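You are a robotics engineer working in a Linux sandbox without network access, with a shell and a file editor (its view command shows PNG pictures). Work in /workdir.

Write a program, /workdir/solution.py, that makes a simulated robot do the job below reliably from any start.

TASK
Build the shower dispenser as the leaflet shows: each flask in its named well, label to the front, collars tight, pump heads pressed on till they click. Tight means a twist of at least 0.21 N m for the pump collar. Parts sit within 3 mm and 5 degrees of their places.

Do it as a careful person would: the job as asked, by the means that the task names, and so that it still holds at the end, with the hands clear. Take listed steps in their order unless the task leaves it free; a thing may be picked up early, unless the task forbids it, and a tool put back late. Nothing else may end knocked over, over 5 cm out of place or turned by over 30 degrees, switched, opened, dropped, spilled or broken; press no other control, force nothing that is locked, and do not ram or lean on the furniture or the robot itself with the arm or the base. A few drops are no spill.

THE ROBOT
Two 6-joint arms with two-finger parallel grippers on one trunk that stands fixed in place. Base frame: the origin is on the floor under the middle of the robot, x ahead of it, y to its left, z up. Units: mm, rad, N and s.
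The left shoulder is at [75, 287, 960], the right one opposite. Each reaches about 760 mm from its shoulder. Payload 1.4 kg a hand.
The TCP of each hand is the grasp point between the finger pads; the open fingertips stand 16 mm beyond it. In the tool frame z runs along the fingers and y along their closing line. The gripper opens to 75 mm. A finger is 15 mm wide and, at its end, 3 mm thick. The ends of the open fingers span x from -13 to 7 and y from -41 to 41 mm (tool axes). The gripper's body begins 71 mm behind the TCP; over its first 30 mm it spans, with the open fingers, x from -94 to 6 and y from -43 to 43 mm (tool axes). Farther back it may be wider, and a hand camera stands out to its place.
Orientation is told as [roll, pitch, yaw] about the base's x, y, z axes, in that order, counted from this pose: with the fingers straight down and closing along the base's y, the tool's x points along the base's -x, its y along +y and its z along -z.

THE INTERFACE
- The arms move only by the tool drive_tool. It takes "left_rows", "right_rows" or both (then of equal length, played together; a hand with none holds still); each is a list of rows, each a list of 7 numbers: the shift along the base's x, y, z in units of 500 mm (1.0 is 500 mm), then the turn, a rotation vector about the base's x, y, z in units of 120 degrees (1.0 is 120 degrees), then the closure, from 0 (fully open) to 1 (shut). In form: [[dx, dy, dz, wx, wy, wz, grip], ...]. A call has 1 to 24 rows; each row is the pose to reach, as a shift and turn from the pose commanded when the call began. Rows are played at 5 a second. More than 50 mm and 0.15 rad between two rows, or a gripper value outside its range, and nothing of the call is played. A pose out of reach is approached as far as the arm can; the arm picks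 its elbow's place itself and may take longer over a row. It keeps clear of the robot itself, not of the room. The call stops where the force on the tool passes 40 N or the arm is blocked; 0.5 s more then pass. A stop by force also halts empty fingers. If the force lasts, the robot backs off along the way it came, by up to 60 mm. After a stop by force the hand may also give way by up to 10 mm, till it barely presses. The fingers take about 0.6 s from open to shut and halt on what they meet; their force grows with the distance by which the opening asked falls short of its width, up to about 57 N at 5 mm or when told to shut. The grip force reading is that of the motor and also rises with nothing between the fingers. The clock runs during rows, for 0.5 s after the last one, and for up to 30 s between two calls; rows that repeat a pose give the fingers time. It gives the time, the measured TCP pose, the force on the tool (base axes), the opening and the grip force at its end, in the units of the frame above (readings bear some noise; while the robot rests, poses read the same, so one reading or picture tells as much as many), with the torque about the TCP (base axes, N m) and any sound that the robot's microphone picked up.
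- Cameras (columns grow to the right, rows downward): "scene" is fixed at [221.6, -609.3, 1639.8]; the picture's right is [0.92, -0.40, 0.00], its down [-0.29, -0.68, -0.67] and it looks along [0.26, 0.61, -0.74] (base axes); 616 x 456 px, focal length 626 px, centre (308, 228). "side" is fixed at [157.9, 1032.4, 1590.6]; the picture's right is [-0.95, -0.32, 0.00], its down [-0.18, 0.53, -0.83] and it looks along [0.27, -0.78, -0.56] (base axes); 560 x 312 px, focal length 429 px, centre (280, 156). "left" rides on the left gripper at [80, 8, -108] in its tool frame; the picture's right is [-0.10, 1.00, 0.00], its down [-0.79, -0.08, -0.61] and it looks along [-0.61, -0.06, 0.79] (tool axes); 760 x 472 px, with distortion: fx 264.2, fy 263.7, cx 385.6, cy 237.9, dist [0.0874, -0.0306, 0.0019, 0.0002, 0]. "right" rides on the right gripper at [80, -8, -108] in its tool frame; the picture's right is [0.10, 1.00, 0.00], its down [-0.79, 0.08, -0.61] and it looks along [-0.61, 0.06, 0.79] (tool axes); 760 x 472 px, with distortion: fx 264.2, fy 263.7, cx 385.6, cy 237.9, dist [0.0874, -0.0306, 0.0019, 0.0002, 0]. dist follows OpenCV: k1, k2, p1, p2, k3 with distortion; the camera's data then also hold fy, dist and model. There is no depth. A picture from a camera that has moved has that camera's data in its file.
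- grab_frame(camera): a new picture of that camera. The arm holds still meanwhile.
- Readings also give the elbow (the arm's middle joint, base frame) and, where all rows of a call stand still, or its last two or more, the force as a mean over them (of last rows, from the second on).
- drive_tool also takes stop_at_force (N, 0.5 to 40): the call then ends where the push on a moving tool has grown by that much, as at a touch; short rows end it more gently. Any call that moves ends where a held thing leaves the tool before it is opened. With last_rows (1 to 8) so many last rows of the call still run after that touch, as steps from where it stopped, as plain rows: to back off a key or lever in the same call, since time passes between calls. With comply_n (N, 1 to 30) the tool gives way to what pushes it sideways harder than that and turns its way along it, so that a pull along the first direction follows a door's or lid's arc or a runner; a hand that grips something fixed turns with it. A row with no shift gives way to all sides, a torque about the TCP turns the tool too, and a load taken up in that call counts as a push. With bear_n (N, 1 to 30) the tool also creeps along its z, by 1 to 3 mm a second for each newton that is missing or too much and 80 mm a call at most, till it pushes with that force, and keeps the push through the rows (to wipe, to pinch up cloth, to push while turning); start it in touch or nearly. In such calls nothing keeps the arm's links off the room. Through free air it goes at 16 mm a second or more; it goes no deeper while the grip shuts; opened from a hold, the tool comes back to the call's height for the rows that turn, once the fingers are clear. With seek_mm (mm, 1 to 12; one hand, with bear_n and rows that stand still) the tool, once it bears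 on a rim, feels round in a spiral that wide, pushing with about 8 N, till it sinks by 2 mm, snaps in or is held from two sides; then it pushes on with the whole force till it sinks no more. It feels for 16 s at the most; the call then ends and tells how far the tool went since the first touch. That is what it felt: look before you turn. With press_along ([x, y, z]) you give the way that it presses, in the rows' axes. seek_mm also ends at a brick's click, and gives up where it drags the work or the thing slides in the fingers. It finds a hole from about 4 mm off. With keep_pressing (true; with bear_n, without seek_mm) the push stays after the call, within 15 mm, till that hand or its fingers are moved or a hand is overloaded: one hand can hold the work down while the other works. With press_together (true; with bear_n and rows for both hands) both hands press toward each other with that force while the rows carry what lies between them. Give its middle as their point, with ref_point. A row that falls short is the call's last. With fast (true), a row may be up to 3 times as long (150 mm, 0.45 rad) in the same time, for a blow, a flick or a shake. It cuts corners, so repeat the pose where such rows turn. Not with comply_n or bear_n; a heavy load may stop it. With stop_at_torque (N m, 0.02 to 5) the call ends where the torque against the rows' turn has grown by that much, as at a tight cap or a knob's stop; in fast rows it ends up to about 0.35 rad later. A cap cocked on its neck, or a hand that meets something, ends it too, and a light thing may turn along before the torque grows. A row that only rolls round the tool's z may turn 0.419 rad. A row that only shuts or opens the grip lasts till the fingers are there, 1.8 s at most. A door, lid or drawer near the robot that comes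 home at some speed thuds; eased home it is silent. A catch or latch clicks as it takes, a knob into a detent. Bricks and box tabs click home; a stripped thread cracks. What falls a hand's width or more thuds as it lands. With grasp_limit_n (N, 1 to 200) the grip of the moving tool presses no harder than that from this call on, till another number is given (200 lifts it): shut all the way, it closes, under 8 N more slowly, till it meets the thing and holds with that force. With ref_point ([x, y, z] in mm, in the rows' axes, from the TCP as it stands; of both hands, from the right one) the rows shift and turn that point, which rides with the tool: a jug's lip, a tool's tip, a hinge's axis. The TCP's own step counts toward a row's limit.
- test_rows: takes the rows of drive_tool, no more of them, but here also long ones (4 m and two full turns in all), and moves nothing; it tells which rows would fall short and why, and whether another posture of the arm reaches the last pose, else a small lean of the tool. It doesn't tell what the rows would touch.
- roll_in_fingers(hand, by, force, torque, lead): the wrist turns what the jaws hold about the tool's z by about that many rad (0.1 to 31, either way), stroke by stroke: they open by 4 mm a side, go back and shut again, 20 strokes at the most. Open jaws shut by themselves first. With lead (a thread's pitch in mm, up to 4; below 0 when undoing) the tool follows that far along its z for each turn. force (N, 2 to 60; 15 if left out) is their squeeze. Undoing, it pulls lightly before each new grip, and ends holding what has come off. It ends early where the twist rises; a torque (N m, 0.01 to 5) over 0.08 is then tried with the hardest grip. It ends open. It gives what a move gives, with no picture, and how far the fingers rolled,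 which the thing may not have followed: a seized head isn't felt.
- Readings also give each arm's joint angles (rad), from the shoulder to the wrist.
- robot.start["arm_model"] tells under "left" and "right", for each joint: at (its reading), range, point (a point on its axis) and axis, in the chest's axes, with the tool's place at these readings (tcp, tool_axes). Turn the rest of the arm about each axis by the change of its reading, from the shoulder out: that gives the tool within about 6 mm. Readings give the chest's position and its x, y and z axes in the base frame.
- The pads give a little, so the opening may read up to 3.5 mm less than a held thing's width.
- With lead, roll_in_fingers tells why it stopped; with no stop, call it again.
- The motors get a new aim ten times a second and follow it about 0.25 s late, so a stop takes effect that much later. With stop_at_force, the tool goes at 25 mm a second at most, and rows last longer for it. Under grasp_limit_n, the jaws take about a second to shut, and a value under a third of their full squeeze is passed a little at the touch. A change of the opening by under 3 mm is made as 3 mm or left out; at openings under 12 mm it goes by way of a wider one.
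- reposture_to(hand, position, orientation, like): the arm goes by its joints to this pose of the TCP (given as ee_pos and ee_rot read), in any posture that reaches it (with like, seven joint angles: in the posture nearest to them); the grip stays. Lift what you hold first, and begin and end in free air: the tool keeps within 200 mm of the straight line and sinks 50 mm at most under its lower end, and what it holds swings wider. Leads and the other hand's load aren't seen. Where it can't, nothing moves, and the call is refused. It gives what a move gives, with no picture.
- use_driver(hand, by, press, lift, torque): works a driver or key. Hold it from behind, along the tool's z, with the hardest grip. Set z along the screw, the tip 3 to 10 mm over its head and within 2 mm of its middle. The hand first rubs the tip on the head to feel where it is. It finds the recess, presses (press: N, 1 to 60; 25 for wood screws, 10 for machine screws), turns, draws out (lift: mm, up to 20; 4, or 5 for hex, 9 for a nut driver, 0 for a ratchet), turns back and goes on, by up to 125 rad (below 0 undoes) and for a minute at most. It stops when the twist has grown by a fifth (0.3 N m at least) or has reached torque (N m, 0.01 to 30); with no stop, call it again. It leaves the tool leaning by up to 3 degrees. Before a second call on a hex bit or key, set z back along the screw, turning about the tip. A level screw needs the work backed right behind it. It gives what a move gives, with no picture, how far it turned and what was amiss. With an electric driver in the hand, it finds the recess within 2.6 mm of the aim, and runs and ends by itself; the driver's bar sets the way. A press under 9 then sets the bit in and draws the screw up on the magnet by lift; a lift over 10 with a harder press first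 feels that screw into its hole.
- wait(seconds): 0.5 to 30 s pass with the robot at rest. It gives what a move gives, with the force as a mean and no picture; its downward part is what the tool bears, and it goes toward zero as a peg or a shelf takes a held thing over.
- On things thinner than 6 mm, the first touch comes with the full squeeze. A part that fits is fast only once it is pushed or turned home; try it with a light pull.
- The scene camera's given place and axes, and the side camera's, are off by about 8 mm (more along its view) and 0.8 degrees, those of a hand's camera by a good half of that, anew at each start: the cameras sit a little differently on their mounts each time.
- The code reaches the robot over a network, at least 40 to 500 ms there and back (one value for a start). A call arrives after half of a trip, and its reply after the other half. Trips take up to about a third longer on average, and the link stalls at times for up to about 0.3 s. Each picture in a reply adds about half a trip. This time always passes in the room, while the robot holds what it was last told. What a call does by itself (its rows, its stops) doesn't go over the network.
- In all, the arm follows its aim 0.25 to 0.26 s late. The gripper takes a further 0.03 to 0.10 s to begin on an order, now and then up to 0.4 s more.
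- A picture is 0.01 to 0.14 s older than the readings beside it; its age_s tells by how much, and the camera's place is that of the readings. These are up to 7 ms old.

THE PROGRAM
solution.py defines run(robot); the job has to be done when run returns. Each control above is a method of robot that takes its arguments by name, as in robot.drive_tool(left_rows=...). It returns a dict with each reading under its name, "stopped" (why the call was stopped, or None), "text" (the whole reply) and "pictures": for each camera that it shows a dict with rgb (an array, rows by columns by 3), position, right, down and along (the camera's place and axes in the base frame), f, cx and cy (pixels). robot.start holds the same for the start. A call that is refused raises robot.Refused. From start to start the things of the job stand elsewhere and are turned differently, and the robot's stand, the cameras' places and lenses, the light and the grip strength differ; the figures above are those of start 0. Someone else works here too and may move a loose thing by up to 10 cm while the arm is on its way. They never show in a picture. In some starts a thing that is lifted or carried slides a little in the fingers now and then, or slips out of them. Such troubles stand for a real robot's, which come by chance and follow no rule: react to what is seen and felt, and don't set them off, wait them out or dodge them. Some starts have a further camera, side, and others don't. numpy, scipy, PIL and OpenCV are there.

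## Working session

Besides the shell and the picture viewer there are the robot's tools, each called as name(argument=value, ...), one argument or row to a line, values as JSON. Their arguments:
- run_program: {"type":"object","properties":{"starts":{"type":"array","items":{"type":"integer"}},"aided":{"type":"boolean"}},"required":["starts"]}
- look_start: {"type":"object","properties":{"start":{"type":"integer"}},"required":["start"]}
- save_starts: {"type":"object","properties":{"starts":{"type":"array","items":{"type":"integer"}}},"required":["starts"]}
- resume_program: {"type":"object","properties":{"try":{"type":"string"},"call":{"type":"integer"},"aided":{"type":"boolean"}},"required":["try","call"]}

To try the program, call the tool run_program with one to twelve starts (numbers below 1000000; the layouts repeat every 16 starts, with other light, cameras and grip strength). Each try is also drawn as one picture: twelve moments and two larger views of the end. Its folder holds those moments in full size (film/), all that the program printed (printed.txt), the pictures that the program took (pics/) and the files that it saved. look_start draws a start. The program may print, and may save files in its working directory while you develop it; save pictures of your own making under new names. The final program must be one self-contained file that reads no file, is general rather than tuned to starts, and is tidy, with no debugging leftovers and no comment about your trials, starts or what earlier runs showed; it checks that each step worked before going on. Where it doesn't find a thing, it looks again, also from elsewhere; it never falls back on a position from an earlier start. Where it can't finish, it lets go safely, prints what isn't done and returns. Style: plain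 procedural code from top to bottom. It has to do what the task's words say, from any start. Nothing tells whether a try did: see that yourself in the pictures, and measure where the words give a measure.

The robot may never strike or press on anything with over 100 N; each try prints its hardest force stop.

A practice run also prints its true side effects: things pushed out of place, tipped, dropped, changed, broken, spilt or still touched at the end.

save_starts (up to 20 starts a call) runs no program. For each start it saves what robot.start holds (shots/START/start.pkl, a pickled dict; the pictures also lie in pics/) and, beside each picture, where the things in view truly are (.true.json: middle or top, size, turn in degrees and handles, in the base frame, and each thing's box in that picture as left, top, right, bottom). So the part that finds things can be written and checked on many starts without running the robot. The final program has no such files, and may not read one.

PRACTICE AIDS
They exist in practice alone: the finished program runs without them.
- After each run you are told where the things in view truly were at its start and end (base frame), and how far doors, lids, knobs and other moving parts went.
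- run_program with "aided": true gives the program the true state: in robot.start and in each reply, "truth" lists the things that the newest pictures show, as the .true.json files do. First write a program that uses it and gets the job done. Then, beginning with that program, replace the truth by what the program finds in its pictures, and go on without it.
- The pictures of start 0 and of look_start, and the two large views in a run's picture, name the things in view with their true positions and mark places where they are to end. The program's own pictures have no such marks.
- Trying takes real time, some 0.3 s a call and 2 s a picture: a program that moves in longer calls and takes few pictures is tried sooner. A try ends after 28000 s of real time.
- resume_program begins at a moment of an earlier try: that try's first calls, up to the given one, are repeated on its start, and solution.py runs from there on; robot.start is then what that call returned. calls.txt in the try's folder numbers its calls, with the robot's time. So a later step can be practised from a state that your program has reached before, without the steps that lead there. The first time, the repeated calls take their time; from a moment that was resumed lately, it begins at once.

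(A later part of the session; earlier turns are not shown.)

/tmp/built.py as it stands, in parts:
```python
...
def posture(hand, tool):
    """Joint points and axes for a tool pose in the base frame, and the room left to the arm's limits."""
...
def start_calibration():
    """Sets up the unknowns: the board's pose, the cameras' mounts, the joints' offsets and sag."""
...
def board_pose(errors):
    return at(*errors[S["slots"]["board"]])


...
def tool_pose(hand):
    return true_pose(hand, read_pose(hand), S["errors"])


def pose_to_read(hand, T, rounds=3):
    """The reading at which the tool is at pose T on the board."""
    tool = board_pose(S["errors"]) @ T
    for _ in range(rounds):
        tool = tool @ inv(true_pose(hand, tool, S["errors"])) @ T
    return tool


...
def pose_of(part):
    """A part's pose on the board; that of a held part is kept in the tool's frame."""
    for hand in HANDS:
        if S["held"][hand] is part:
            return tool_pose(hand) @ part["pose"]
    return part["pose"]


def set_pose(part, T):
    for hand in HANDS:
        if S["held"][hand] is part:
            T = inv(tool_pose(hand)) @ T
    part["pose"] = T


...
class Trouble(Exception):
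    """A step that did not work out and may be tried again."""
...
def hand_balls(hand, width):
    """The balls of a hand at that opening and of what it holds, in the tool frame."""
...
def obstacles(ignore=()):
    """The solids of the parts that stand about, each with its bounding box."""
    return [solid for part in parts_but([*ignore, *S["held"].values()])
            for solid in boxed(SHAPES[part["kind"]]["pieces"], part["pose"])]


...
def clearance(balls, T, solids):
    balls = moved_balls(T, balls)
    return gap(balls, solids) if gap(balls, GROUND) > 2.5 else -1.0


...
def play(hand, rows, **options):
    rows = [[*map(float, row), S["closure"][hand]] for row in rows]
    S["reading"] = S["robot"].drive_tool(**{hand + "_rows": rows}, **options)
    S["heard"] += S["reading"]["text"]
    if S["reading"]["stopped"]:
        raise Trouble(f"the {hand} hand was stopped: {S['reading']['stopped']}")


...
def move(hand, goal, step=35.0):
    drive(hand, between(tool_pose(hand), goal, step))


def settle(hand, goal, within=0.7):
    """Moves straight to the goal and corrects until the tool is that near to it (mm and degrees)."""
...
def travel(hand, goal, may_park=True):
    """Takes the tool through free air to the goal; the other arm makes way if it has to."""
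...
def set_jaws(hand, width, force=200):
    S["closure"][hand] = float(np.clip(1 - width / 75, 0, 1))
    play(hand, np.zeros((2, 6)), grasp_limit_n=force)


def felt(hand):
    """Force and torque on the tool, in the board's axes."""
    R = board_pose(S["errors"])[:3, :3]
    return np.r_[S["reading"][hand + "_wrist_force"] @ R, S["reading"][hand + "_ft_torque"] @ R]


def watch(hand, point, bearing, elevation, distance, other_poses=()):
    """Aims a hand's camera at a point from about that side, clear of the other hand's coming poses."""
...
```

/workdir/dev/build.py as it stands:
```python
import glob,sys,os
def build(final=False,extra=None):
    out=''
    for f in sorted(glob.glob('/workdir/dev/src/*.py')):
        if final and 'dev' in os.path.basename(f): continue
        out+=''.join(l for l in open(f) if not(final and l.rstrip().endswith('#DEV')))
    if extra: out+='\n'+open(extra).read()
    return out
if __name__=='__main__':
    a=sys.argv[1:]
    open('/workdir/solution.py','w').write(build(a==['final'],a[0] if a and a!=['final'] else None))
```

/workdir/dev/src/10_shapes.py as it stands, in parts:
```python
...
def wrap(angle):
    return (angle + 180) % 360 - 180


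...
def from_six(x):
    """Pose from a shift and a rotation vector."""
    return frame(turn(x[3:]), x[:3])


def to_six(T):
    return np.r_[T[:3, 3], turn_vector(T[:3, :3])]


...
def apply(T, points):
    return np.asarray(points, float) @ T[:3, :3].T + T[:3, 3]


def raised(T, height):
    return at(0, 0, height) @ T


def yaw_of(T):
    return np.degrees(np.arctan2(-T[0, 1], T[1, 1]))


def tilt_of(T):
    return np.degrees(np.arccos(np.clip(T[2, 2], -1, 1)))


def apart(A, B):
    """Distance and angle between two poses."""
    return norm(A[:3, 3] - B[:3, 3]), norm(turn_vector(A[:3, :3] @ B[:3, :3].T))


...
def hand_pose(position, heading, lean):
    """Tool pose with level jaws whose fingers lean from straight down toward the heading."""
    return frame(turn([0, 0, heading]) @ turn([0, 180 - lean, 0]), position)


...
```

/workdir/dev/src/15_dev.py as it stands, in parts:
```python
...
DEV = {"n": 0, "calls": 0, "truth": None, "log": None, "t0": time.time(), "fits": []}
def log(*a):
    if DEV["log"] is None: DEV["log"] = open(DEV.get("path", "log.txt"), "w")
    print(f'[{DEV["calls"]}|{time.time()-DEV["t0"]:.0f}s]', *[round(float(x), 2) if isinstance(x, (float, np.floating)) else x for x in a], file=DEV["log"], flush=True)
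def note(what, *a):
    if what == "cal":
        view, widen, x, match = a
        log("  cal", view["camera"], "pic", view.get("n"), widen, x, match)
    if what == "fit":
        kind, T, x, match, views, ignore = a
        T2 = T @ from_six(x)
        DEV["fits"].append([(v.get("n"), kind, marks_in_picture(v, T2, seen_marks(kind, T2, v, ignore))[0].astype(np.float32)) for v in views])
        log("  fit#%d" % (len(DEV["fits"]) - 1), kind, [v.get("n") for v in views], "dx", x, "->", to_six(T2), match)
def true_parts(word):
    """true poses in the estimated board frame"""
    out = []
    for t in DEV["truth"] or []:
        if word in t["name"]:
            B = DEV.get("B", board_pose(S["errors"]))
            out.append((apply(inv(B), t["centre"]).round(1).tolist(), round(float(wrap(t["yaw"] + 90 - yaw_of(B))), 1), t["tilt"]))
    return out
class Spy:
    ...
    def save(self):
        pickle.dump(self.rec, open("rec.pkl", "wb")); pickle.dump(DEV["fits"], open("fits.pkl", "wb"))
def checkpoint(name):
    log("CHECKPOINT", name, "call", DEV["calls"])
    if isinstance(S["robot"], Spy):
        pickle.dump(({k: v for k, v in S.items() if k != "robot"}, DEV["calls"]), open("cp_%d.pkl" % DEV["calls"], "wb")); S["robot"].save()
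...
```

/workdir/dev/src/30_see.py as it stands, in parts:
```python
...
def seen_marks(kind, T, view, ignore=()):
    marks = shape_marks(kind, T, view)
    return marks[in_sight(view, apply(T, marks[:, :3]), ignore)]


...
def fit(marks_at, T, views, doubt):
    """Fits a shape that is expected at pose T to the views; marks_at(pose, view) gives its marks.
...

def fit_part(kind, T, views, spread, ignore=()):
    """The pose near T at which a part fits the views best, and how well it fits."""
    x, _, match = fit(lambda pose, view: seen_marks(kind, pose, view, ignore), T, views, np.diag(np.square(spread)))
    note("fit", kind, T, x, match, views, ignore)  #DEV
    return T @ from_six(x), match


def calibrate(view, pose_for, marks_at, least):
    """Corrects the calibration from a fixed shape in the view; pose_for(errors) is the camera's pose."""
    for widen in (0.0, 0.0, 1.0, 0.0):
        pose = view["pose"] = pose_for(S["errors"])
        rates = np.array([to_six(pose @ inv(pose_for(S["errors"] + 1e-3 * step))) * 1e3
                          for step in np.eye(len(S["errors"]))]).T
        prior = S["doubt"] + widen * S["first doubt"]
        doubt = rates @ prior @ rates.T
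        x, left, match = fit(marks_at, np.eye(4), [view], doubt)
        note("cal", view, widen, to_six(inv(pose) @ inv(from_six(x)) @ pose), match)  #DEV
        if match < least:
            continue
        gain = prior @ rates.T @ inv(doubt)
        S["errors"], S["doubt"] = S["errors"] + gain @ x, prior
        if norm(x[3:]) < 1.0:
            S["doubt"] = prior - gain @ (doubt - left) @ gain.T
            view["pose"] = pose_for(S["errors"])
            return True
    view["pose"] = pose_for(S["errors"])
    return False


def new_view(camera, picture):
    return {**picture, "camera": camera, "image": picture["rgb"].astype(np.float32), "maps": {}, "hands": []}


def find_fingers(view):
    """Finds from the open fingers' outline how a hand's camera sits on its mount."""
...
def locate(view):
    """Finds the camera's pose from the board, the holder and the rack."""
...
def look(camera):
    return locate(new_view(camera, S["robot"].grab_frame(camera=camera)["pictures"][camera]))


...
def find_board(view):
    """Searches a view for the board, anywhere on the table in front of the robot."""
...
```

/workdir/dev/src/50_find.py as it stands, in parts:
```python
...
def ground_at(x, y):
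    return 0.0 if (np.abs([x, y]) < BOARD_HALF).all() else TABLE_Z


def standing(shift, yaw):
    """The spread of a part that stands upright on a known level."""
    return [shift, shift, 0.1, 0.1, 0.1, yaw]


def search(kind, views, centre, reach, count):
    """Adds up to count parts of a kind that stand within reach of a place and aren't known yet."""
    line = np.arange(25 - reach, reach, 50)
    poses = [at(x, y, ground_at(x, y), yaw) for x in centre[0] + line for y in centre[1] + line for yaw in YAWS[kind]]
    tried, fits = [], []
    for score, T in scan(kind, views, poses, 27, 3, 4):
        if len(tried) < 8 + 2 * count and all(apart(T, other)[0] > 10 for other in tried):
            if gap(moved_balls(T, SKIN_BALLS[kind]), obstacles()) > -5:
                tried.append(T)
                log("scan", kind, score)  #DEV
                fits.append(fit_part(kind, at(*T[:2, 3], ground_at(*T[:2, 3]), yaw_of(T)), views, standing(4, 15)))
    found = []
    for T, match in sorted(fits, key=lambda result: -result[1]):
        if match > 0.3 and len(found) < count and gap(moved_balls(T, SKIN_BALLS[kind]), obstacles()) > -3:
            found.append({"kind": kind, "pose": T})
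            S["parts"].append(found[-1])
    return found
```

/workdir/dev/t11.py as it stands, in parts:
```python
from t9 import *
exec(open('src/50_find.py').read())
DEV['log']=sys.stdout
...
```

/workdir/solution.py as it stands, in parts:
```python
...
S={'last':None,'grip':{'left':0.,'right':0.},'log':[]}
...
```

```bash
cd /workdir/dev; python3 - <<'E'
p='src/30_see.py'; s=open(p).read()
a=s.index('def fit_part'); b=s.index('def calibrate')
s=s[:a]+'''def fit_part(kind, T, views, spread, ignore=()):
    """The pose near T at which a part fits the views best, and how well it fits.

    spread gives the likely deviations in the part's frame: six numbers, or rows of such.
    """
    spread = np.diag(spread) if np.ndim(spread) == 1 else spread
    x, _, match = fit(lambda pose, view: seen_marks(kind, pose, view, ignore), T, views, spread.T @ spread)
    note("fit", kind, T, x, match, views, ignore)  #DEV
    return T @ from_six(x), match


'''+s[b:]
open(p,'w').write(s)
p='src/50_find.py'; s=open(p).read()
s=s.replace('''                log("scan", kind, score)  #DEV
                fits.append(fit_part(kind, at(*T[:2, 3], ground_at(*T[:2, 3]), yaw_of(T)), views, standing(4, 15)))
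''','''                DEV["quiet"] = True  #DEV
                T, match = fit_part(kind, at(*T[:2, 3], ground_at(*T[:2, 3]), yaw_of(T)), views, standing(4, 15))
                DEV["quiet"] = False  #DEV
                fits.append((T, (score + match) / 2))
    log("search", kind, [(*T[:2, 3].round(1).tolist(), round(float(yaw_of(T))), round(float(m), 2)) for T, m in sorted(fits, key=lambda r: -r[1])[:count + 2]])  #DEV
''').replace("match > 0.3 ","match > 0.36 ")
s+='''

def refit(part, views, spread, least=0.3):
    """Corrects a part's pose from the views. Tells whether it is there."""
    T, match = fit_part(part["kind"], pose_of(part), views, spread, [part])
    if match >= least:
        set_pose(part, T)
    return match >= least


def in_fingers(part, slide):
    """The spread of a held part, which may slide and swing between the pads."""
    P = part["pose"]
    motions = np.diag([slide, 0.7, slide, 0.7, 1.5 * slide, 0.7])
    rows = [to_six(inv(P) @ from_six(0.01 * motion) @ P) * 100 for motion in motions]
    return np.array(rows + [[0, 0, 0, 0, 0, 4 if part["kind"] == "head" else 0]])


def fixed_views():
    return [view for camera in S["mounts"] if camera not in HANDS for view in [look(camera)] if view["located"]]
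'''
open(p,'w').write(s)
p='src/15_dev.py'; s=open(p).read()
s=s.replace('''    if what == "fit":''','''    if what == "fit" and not DEV.get("quiet"):''')
open(p,'w').write(s)
E
cat > src/60_handle.py <<'E'


# ---------------------------------------------------------------- picking up and setting in

# tips: how far beyond the part's axis and how high the fingertips' lowest corners lie;
# approach: the last, straight way along the fingers; depth: how far the part goes into its seat.
HANDLING = {
    "flask": {"hand": "left", "tips": (10, 60), "approach": 70, "depth": 37, "squeeze": 35,
              "headings": range(0, 360, 90)},
    "stem": {"hand": "right", "tips": (2, 101), "approach": 50, "depth": STEM_FLANGE, "squeeze": 25,
             "headings": range(-90, 91, 15)},
    "collar": {"hand": "right", "tips": (3, 5), "approach": 50, "depth": 34, "squeeze": 30,
               "headings": range(-90, 91, 15)},
    "head": {"hand": "right", "tips": (3, 10), "approach": 50, "depth": 14, "squeeze": 40,
             "headings": [side + aside for side in (0, 180) for aside in (0, -15, 15, -30, 30)]},
}
ROUND = ("stem", "collar")
HOVER = 8.0


def grip_pose(kind, heading, lean):
    """The tool's pose in the frame of the part that it grips."""
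    beyond, height = HANDLING[kind]["tips"]
    return at(0, 0, 0, heading) @ hand_pose((beyond, 0, height), 0, lean) @ at(-FINGER_NEAR_X, 0, -16)


def ease(hand, kind, T, lift, spare, solids):
    """How comfortably the hand, open by spare mm more than the part, comes to T and lifts from there."""
    approach = HANDLING[kind]["approach"]
    poses = [raised(T, lift), T, T @ at(0, 0, -approach), T @ at(0, 0, -approach / 2)]
    room = 99.0
    for pose in poses[:3]:
        room = min(room, posture(hand, pose_to_read(hand, pose, 1))[2])
        if room < 5:
            return -np.inf
    balls = hand_balls(hand, SHAPES[kind]["width"] + spare)
    clear = min(clearance(balls, pose, solids) for pose in poses)
    foot = apply(inv(board_pose(S["errors"])), S["feet"][hand])
    askew = wrap(yaw_of(T) - np.degrees(np.arctan2(*(T[:2, 3] - foot[:2])[::-1])))
    return min(room, 40) / 4 + min(clear, 12) - abs(askew) / 30 if clear > 2.5 else -np.inf


def choose_grip(hand, part, seat):
    """The tool's poses at which to take a part and to leave it in its seat, or None if there are none."""
    kind, solids = part["kind"], obstacles([part])
    handling, best, choice = HANDLING[kind], -np.inf, None
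    here = at(*part["pose"][:3, 3], 0 if kind in ROUND else yaw_of(part["pose"]))
    for lean in range(20, 71, 5):
        grips = [grip_pose(kind, heading, lean) for heading in handling["headings"]]
        taking = np.array([ease(hand, kind, here @ grip, 50, 18, solids) for grip in grips])
        leaving = np.array([ease(hand, kind, seat @ grip, handling["depth"] + HOVER, 12, solids) for grip in grips])
        i, j = (taking.argmax(), leaving.argmax()) if kind in ROUND else [(taking + leaving).argmax()] * 2
        if taking[i] + leaving[j] - lean / 10 > best:
            best, choice = taking[i] + leaving[j] - lean / 10, (here @ grips[i], seat @ grips[j])
    log("grip", hand, kind, best, choice and [(round(yaw_of(T)), round(180 - tilt_of(T))) for T in choice])  #DEV
    return choice


def pick_up(hand, part, tool):
    kind = part["kind"]
    grip, width = inv(part["pose"]) @ tool, SHAPES[kind]["width"]
    back = at(0, 0, -HANDLING[kind]["approach"])
    travel(hand, tool @ back)
    set_jaws(hand, width + 18)
    if not refit(part, [look(hand)], standing(3, 0.1 if kind in ROUND else 4)):
        raise Trouble(f"the {kind} is no longer at its place")
    settle(hand, part["pose"] @ grip @ back, 2.5)
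    settle(hand, part["pose"] @ grip @ at(0, 0, -8), 2.5)
    if not refit(part, [look(hand)], standing(2, 0.1 if kind in ROUND else 3)):
        move(hand, tool_pose(hand) @ back, 12)
        raise Trouble(f"the {kind} is no longer at its place")
    settle(hand, part["pose"] @ grip, 1.0)
    set_jaws(hand, 0, HANDLING[kind]["squeeze"])
    S["held"][hand] = part
    set_pose(part, part["pose"])
    move(hand, raised(tool_pose(hand), 50), 8)


def lower(hand, goal, force, step=4.0):
    """Lowers the tool on the line through the goal until it bears with that force. Gives the height left."""
    for _ in range(60):
        left = tool_pose(hand)[2, 3] - goal[2, 3]
        if felt(hand)[2] > force or left < -8:
            break
        move(hand, raised(goal, left - step))
    return left


def relax(hand):
    """Takes the load off the arm, so that it does not spring when the jaws open."""
    for _ in range(6):
        play(hand, np.zeros((2, 6)))
        load = felt(hand)
        if norm(load[:3]) < 2.0:
            return
        move(hand, at(*0.5 * load[:3]) @ tool_pose(hand))


def let_go(hand):
    part = S["held"][hand]
    relax(hand)
    part["pose"], S["held"][hand] = pose_of(part), None
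    set_jaws(hand, SHAPES[part["kind"]]["width"] + 12)
    move(hand, tool_pose(hand) @ at(0, 0, -HANDLING[part["kind"]]["approach"]), 10)
E
cat > src/90_run.py <<'E'


def get_ready(robot):
    """Finds the board and calibrates the cameras from the first pictures."""
    holder, rack = {"kind": "holder", "pose": np.eye(4)}, {"kind": "rack", "pose": at(*RACK_PLACE)}
    S.update(robot=robot, reading=robot.start, holder=holder, rack=rack, parts=[holder, rack], heard="",
             held=dict.fromkeys(HANDS), closure=dict.fromkeys(HANDS, 0.0), random=np.random.default_rng(0))
    start_calibration()
    views = {camera: new_view(camera, picture) for camera, picture in robot.start["pictures"].items()}
    find_board(views["scene"])
    for hand in HANDS:
        find_fingers(views[hand])
    for camera in views:
        if camera != "scene":
            locate(views[camera])
E
cat > x1.py <<'E'
def fit_in(part, seat_of, target):
    kind=part['kind']; hand=HANDLING[kind]['hand']; other=OTHER[hand]; up=HANDLING[kind]['depth']+HOVER
    take,leave=choose_grip(hand,part,seat_of())
    pick_up(hand,part,take)
    refit(part,[look(hand)],in_fingers(part,3))
    def goal_of():
        seat=seat_of()
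        if kind in ROUND: seat=seat@at(0,0,0,yaw_of(leave@part['pose'])-yaw_of(seat))
        return seat@inv(part['pose'])
    goal=goal_of()
    watch(other,seat_of()[:3,3]+UP*(up+(30 if kind in('flask','stem') else 0)),yaw_of(goal)+80*-HANDS[other],25,220,[goal,raised(goal,up),goal@at(0,0,-60)])
    travel(hand,raised(goal,up+6))
    for k in range(3):
        settle(hand,raised(goal,up+4),1.5)
        views=[look(hand),look(other)]
        if target: refit(target,views,[1,1,1,1,1,1])
        refit(part,views,in_fingers(part,3))
        goal=goal_of()
        if max(apart(tool_pose(hand),raised(goal,up+4)))<2.5: break
    settle(hand,raised(goal,up-2))
    left=lower(hand,goal,5,4 if kind!='stem' else 8)
    log('left',left)
    views=[look(hand),look(other)]
    refit(part,views,in_fingers(part,3)); log('TRUE',true_parts(kind))
    return hand,other
def run(robot):
    robot=Spy(robot)
    try:
        get_ready(robot)
        watch('left',np.array([-20,230,60.]),0,40,330)
        watch('right',np.array([-10,-250,30.]),10,45,300)
        vl,vr=look('left'),look('right'); fx=fixed_views()
        refit(S['rack'],[vr,*fx],[2,.1,.1,.1,.1,.1])
        stems=[{'kind':'stem','pose':S['rack']['pose']@at(x,0,RACK_FLOOR)} for x in RACK_HOLES]; S['parts']+=stems
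        for p in stems: refit(p,[vr,*fx],standing(2,.1))
        flasks=search('flask',[vl,*fx],(-20,255),150,3)
        heads=search('head',[vr,*fx],(0,-300),150,3)
        collars=search('collar',[vr,*fx],(-10,-280),150,3)
        S['unit']={}
        for (name,y),st,co,he in zip(WELL_Y.items(),stems,*[sorted(l,key=lambda p:p['pose'][0,3]) for l in(collars,heads)]):
            c,yaw,_=true_parts(name+' flask')[0]
            f=min(flasks,key=lambda p:norm(p['pose'][:2,3]-c[:2])); f['pose']=f['pose']@at(0,0,0,90*round((yaw-yaw_of(f['pose']))/90))
            S['unit'][name]={'flask':f,'stem':st,'collar':co,'head':he}
        checkpoint('surveyed')
        for name in list(WELL_Y)[::-1]:
            p=S['unit'][name]['flask']
            hand,other=fit_in(p,lambda:at(WELL_X,WELL_Y[name],WELL_FLOOR),None)
            let_go(hand)
            refit(p,[look(hand),look(other)],[1,1,2,1,1,2]); log('TRUE',true_parts(name),true_parts('holder'))
            checkpoint('flask '+name)
        for name in WELL_Y:
            u=S['unit'][name]; p=u['stem']
            hand,other=fit_in(p,lambda:at(*apply(u['flask']['pose'],(0,0,FLASK_TOP)))@at(0,0,-STEM_FLANGE),u['flask'])
            let_go(hand)
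            refit(p,[look(hand),look(other)],[1,1,2,1,1,2]); log('TRUE',true_parts('stem'),true_parts('holder'))
            checkpoint('stem '+name)
    finally: robot.save()
E
python3 build.py x1.py; python3 -m py_compile ../solution.py; grep -n "for ch\|mean" /workdir/runs/003_start0/printed.txt | head -3
```

```text
(no output)
```

run_program(
  starts=[2],
  aided=true,
)

```text
start 2: the program ran to its end; ended at 406 s after 312 calls; force stops 0; side effects: none; picture: runs/005_start2/film.png
truly, at the start (base frame, mm): shampoo flask middle [502.0, 291.0, 811.0], turned -95.0 degrees; pump stem middle [456.0, -97.0, 818.0], turned -95.0 degrees; conditioner flask middle [602.0, 338.0, 811.0], turned -95.0 degrees; pump stem middle [524.0, -102.0, 818.0], turned -95.0 degrees; shower gel flask middle [512.0, 400.0, 811.0], turned -95.0 degrees; pump stem middle [592.0, -108.0, 818.0], turned -95.0 degrees; pump collar middle [451.0, -161.0, 763.0], turned -95.0 degrees; pump head middle [449.0, -226.0, 766.0], turned -95.0 degrees; pump collar middle [519.0, -167.0, 763.0], turned -95.0 degrees; pump head middle [517.0, -232.0, 766.0], turned -95.0 degrees; pump collar middle [586.0, -173.0, 763.0], turned -95.0 degrees; pump head middle [584.0, -238.0, 766.0], turned -95.0 degrees; dispenser holder middle [508.0, 90.0, 772.0], turned -95.0 degrees; dispenser kit board middle [550.0, 86.0, 766.0], turned -95.0 degrees
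truly, at the end (base frame, mm): shampoo flask middle [518.0, 169.0, 819.0], turned -95.0 degrees; pump stem middle [519.0, 169.0, 847.0], turned -80.0 degrees; conditioner flask middle [511.0, 90.0, 819.0], turned -95.0 degrees; pump stem middle [511.0, 91.0, 847.0], turned -81.0 degrees; shower gel flask middle [505.0, 10.0, 819.0], turned -95.0 degrees; pump stem middle [504.0, 10.0, 847.0], turned -80.0 degrees; pump collar middle [451.0, -161.0, 763.0], turned -95.0 degrees; pump head middle [449.0, -226.0, 766.0], turned -95.0 degrees; pump collar middle [519.0, -167.0, 763.0], turned -95.0 degrees; pump head middle [517.0, -232.0, 766.0], turned -95.0 degrees; pump collar middle [587.0, -173.0, 763.0], turned -95.0 degrees; pump head middle [584.0, -238.0, 766.0], turned -95.0 degrees; dispenser holder middle [509.0, 90.0, 772.0], turned -95.0 degrees; dispenser kit board middle [550.0, 86.0, 766.0], turned -95.0 degrees
```

View /workdir/runs/005_start2/film.png

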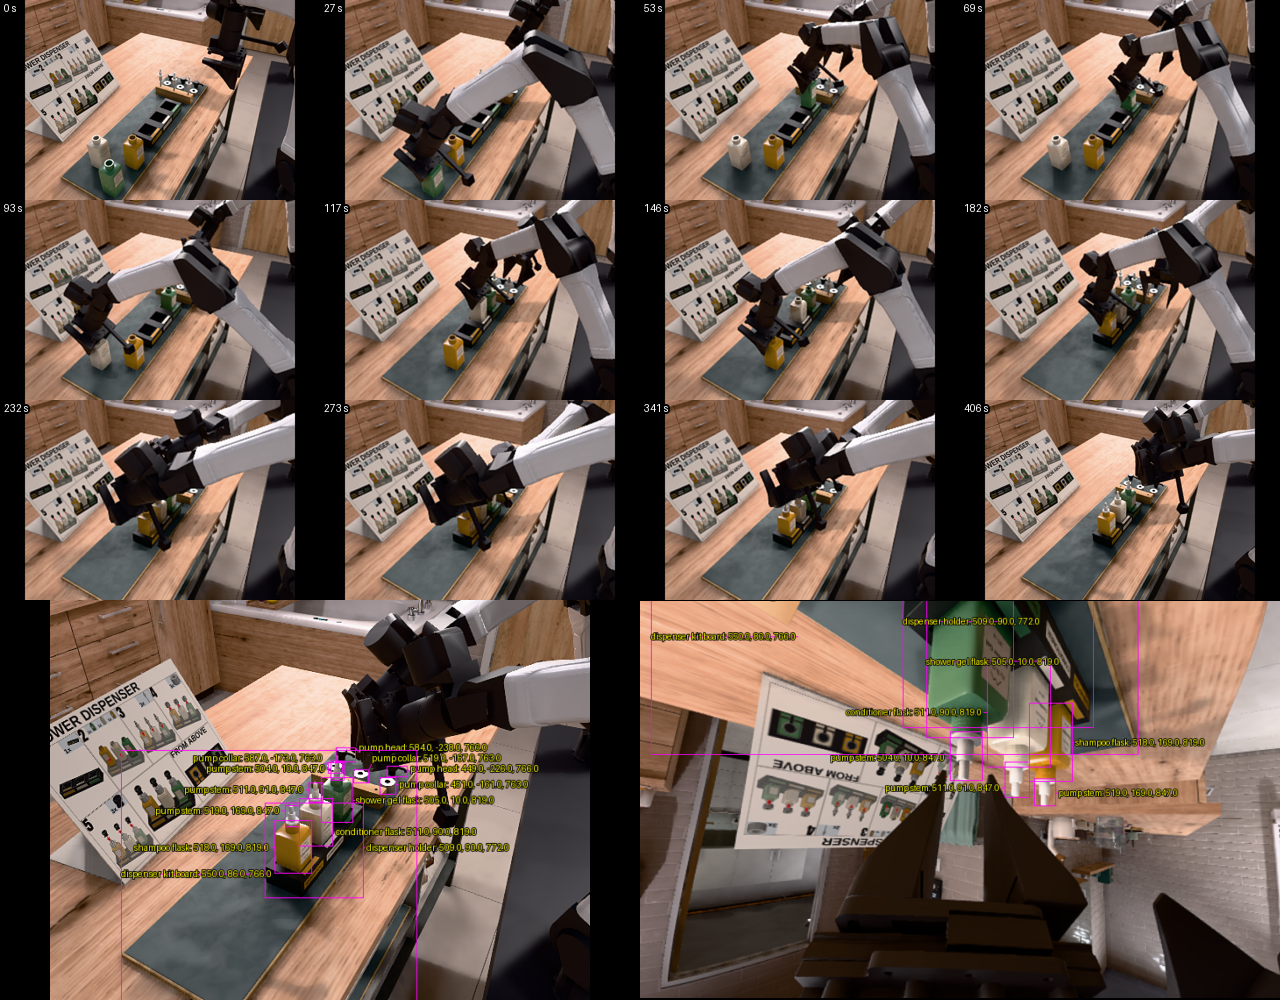

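```bash
cd /workdir/runs/005_start2; cat > /workdir/dev/lg <<'E'
#!/bin/bash
sed -E 's/ +/ /g; s/\[ /[/g; s/ \]/]/g; s/, /,/g; s/-?0\.0?([] ,])/0\1/g; s/\|[0-9]+s\]/]/'
E
chmod +x /workdir/dev/lg; wc log.txt; tail -1 log.txt; sed -n '/CHECKPOINT surveyed/,/CHECKPOINT flask shower/p' log.txt | ../../dev/lg | cut -c1-220
```

```text
  422  9484 53182 log.txt
[312|791s] CHECKPOINT stem shower gel call 312
[6] CHECKPOINT surveyed call 6
[6] grip left flask 39.56 [(1,30),(0,30)]
[7] l 4 [59.2 87.64 -81.34] at [-91.75 310.15 137.85] az 1.4 ln 29.9 F [-2.0,0.1,-0.1] T [0.01,0.04,0.02] w 74.9 0 
[8] l 2 [0 0 0] {'grasp_limit_n': 200} at [-91.38 310.36 137.09] az 1.5 ln 30.1 F [0.9,0.9,0.7] T [0.02,0.01,-0.01] w 67.0 0.3 ['left_mean force: [0.98,0.57,0.12]','right_mean force: [-0.98,-0.2,-0.19]']
[9] cal left pic 8 0 [0.13 1.78 -1.12 -0.27 -0.14 -0.25] 0.68
[9] fit#4 flask [8] dx [0.31 -0.01 -0.02 0 -0.02 -2.58] -> [-64.92 310.22 0.01 0 -0.04 -1.15] 0.5
[10] l 1 [0.05 0.63 -1.07] at [-90.38 310.7 139.64] az -1.4 ln 29.9 F [2.4,1.3,-0.4] T [-0.01,0.03,0.02] w 67.0 0.1 
[11] l 6 [29.65 -2.31 -55.11] at [-60.85 309.83 84.29] az -1.3 ln 30 F [-2.0,0.2,0.5] T [-0.02,0.01,-0.03] w 67.0 0.1 
[12] cal left pic 9 0 [0.56 0.84 -0.43 -0.02 0.07 -0.08] 0.62
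[12] fit#5 flask [9] dx [1.21 0.2 0.04 0 -0.01 1.] -> [-63.7 310.4 0.05 0 -0.05 -0.15] 0.54
[13] l 1 [5.49 -0.43 -7.36] at [-55.93 310.69 78.13] az -0.4 ln 29.9 F [-1.8,0.4,0.8] T [-0.05,0,-0.04] w 67.0 0 
[14] l 2 [0 0 0] {'grasp_limit_n': 35} at [-55.1 311.43 77.33] az 0 ln 30 F [-0.2,-0.1,0.1] T [0.03,0.01,0.03] w 48.5 30.3 ['left_mean force: [-0.58,-0.03,0.01]','right_mean force: [-0.99,-0.65,-0.27]']
[15] l 7 [0.07 0.02 50.37] at [-57.23 310.41 125.03] az -0.1 ln 30 F [0.2,0.6,-1.5] T [0,-0.02,-0.01] w 48.5 30.6 
[16] cal left pic 10 0 [0.03 -0.19 0.21 -0.07 0.06 -0.04] 0.69
[16] fit#6 flask [10] dx [-0.35 0.15 0.26 -0.28 -0.12 0.18] -> [-65.4 309.73 47.98 -0.25 -0.28 -0.03] 0.51
[16] watch right [-40 -80 79.] 79.98 15 300 0
[17] r 11 [26.24 28.05 -26.34] at [-73.09 -232.25 159.3] az 79.5 ln 55.2 F [-2.3,1.1,-0.5] T [-0.03,0,0] w 74.9 0.1 
[18] l 18 [-4.52 -387.95 6.] at [-31.1 -79.66 135.65] az -0.1 ln 29.8 F [-3.8,3.0,-0.7] T [-0.03,-0.03,0.02] w 48.5 29.8 
[19] l 1 [-0.11 0.04 -6.] at [-31.16 -79.04 129.37] az 0 ln 29.7 F [-0.1,-0.8,1.0] T [-0.02,-0.01,0.01] w 48.5 30.3 
[20] cal left pic 11 0 [1.11 1.31 3.14 -0.05 0.04 0.63] 0.74
[21] cal right pic 12 0 [0.82 1.58 1.01 0.14 0.29 -0.01] 0.7
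[21] fit#7 flask [11,12] dx [0.56 0.03 -0.17 -0.01 -0.61 0.19] -> [-36.28 -77.27 52.16 1.11 -0.4 0.03] 0.4
[22] l 1 [-3.33 -1.03 0.94] at [-31. -78.94 125.55] az -0.5 ln 28.8 F [2.2,-0.9,-0.8] T [0.03,0,-0.04] w 48.5 30.4 
[23] l 1 [-0.03 -0.73 4.14] at [-31.01 -80.33 129.66] az -0.1 ln 29.3 F [-0.6,0.1,-0.6] T [-0.05,-0.01,-0.01] w 48.5 30.2 
[24] cal left pic 13 0 [0.81 -0.21 0.55 0.03 0.08 0.01] 0.73
[25] cal right pic 14 0 [0.12 0.26 -0.08 0.04 0 -0.02] 0.71
[25] fit#8 flask [13,14] dx [0.2 0.12 -0.03 0.06 -0.5 0] -> [-39.29 -79.93 52.49 -0.19 -0.6 0.25] 0.42
[26] l 1 [0.04 -0.35 -5.54] at [-30.66 -80.15 127.34] az 0 ln 29.2 F [0.7,-0.8,0] T [0.03,-0.02,0.03] w 48.5 30.7 
[27] l 1 [0.14 0.45 -3.64] at [-30.08 -79.23 122.7] az 0.1 ln 28.4 F [-0.5,0.5,0.1] T [0.04,0.01,0.02] w 48.5 30.9 
[28] l 1 [-0.46 -0.45 0.96] at [-31.44 -79.72 120.76] az -0.3 ln 28.3 F [1.2,-0.7,-0.4] T [0.05,-0.02,0.02] w 48.5 31.1 
[29] l 1 [0.94 -0.05 2.86] at [-30.19 -80.54 124.41] az -0.3 ln 28.7 F [-3.8,2.0,-0.9] T [-0.04,0,-0.01] w 48.5 30.9 
[30] l 1 [-0.26 0.85 -0.74] at [-29.76 -79.8 124.62] az -0.2 ln 28.8 F [1.1,-1.0,0.3] T [-0.01,0,0] w 48.5 30.7 
[31] l 1 [-0.76 0.15 -0.94] at [-31.68 -79.24 123.01] az -0.3 ln 28.5 F [1.2,-1.6,0.9] T [-0.03,0.04,-0.02] w 48.5 30.3 
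[32] l 1 [1.14 -0.55 0.66] at [-29.06 -79.74 124.86] az -0.3 ln 28.7 F [2.5,-2.8,-1.3] T [0.04,0.01,0.05] w 48.5 30.6 
[33] l 1 [-1.45 0.14 -4.05] at [-31.97 -79.46 119.31] az -0.3 ln 28.4 F [1.9,-1.0,0.3] T [0.04,0.02,-0.01] w 48.5 30.7 
[34] l 1 [1.47 -0.37 -4.01] at [-30.82 -79.25 116.63] az 0 ln 28.7 F [-1.3,0.6,-1.0] T [-0.03,0.01,-0.05] w 48.5 30.8 
[35] l 1 [0.27 -0.47 -3.99] at [-29.99 -79.79 112.62] az 0 ln 28.7 F [-2.4,1.7,-0.1] T [0.01,-0.01,0] w 48.5 30.4 
[36] l 1 [-0.52 0.12 -4.] at [-30.56 -80.33 109.44] az 0 ln 28.7 F [3.3,-2.1,-0.3] T [0,0,-0.03] w 48.5 30.8 
[37] l 1 [0.09 0.62 -4.] at [-30.31 -79.8 106.34] az -0.1 ln 28.9 F [2.3,-0.9,-0.4] T [0,0.04,0] w 48.5 29.6 
[38] l 1 [-0.2 0.11 -4.] at [-30.27 -79.19 102.25] az -0.3 ln 28.8 F [0.7,-0.7,1.5] T [0.03,0.02,-0.02] w 48.5 30.7 
[39] l 1 [-0.29 -0.49 -4.] at [-30.92 -80.87 98.68] az -0.5 ln 28.6 F [-0.5,0,0.3] T [-0.02,-0.02,0.01] w 48.5 30.3 
[40] l 1 [0.51 1.1 -3.99] at [-29.99 -79.06 92.76] az -0.2 ln 28.6 F [-2.4,2.1,-0.9] T [0,-0.04,0.03] w 48.5 30.2 
[41] l 1 [-0.58 -0.61 -4.02] at [-29.64 -79.44 89.74] az -0.1 ln 28.3 F [-0.4,0.1,0.2] T [-0.01,-0.03,-0.03] w 48.5 30.7 
[42] l 1 [-0.87 -0.21 -4.05] at [-30.06 -79.56 85.58] az -0.2 ln 28.6 F [2.2,-1.5,-0.2] T [0.03,-0.02,-0.03] w 48.5 30.7 
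[43] l 1 [-0.46 -0.11 -4.02] at [-30.48 -79.58 84.12] az -0.2 ln 28.9 F [1.4,-1.6,6.3] T [0.15,0.12,0.05] w 48.5 30.5 
[43] left 3.46
[44] cal left pic 15 0 [0.41 0.93 0.04 0 -0.07 0.11] 0.64
[45] cal right pic 16 0 [0.07 0.18 -0.06 0.01 0 -0.01] 0.66
[45] fit#9 flask [15,16] dx [-1.26 -0.1 0.23 -0.09 1.35 0.09] -> [-40.81 -79.96 8.54 -0.13 1.11 0.05] 0.55
[45] TRUE [([-66.7,194.5,58.5],-0.5,0),([29.4,249.1,58.5],-0.5,0),([-42.9,-85.5,66.5],-0.5,1)]
[46] l 2 [0 0 0] at [-30.19 -79.4 84.82] az -0.2 ln 28.9 F [1.3,-0.9,5.1] T [0.15,0.01,0] w 48.5 30.9 ['left_mean force: [0.71,-0.92,5.24]','right_mean force: [-1.28,-0.01,-0.07]']
[47] l 1 [0.65 -0.44 2.57] at [-30.25 -79.81 85.32] az -0.3 ln 28.9 F [-1.6,0.7,-0.1] T [0.01,-0.02,-0.03] w 48.5 30.3 
[48] l 2 [0 0 0] at [-30.16 -79.8 85.43] az -0.3 ln 29.0 F [-1.0,1.8,1.2] T [-0.02,-0.03,0.02] w 48.5 30.2 ['left_mean force: [-1.29,1.0,0.04]','right_mean force: [-1.26,-0.21,0.13]']
[49] l 1 [-0.5 0.89 0.6] at [-30.29 -79.6 85.83] az -0.3 ln 29.1 F [2.0,-1.7,1.6] T [0.02,0.02,-0.02] w 48.5 30.7 
[50] l 2 [0 0 0] at [-30.29 -79.6 85.63] az -0.3 ln 29.1 F [2.4,-1.5,2.8] T [0.11,-0.01,0] w 48.5 30.7 ['left_mean force: [1.76,-1.65,3.24]','right_mean force: [-1.15,0.15,-0.02]']
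[51] l 1 [1.21 -0.74 1.42] at [-30.19 -79.4 86.82] az -0.2 ln 28.9 F [-1.1,0.7,-0.2] T [0.02,0.02,-0.01] w 48.5 30.4 
[52] l 2 [0 0 0] at [-30.19 -79.4 86.82] az -0.2 ln 28.9 F [-0.4,0.8,-0.1] T [0,-0.02,0.01] w 48.5 30.9 ['left_mean force: [-1.03,0.85,-0.62]','right_mean force: [-1.12,0.32,-0.26]']
[53] l 2 [0 0 0] {'grasp_limit_n': 200} at [-30.04 -80.37 87.18] az -0.3 ln 29.0 F [-0.4,-0.3,-0.8] T [0,0.05,0] w 61.4 0 ['left_mean force: [-0.1,0.44,-0.13]','right_mean force: [-0.9,-0.01,-0.13]']
[54] l 8 [-34.11 2.74 61.09] at [-63.25 -81.79 146.87] az -0.4 ln 29.0 F [0.8,-0.4,0.3] T [-0.03,-0.05,-0.04] w 61.4 0 
[55] cal left pic 17 0 [0.9 -1.1 0.89 0.04 0.16 0.09] 0.71
[56] cal right pic 18 0 [0.05 0.11 -0.03 0.02 -0.01 0] 0.68
[56] fit#10 flask [17,18] dx [-0.23 0.14 -1.81 0.36 -1.01 0.18] -> [-40.82 -79.7 8.53 0.24 0.05 0.23] 0.56
[56] TRUE [([-43.7,-85.7,66.4],-0.6,0)] [([-44.8,-5.6,19.4],-0.6,0)]
[56] CHECKPOINT flask shower gel call 56
```

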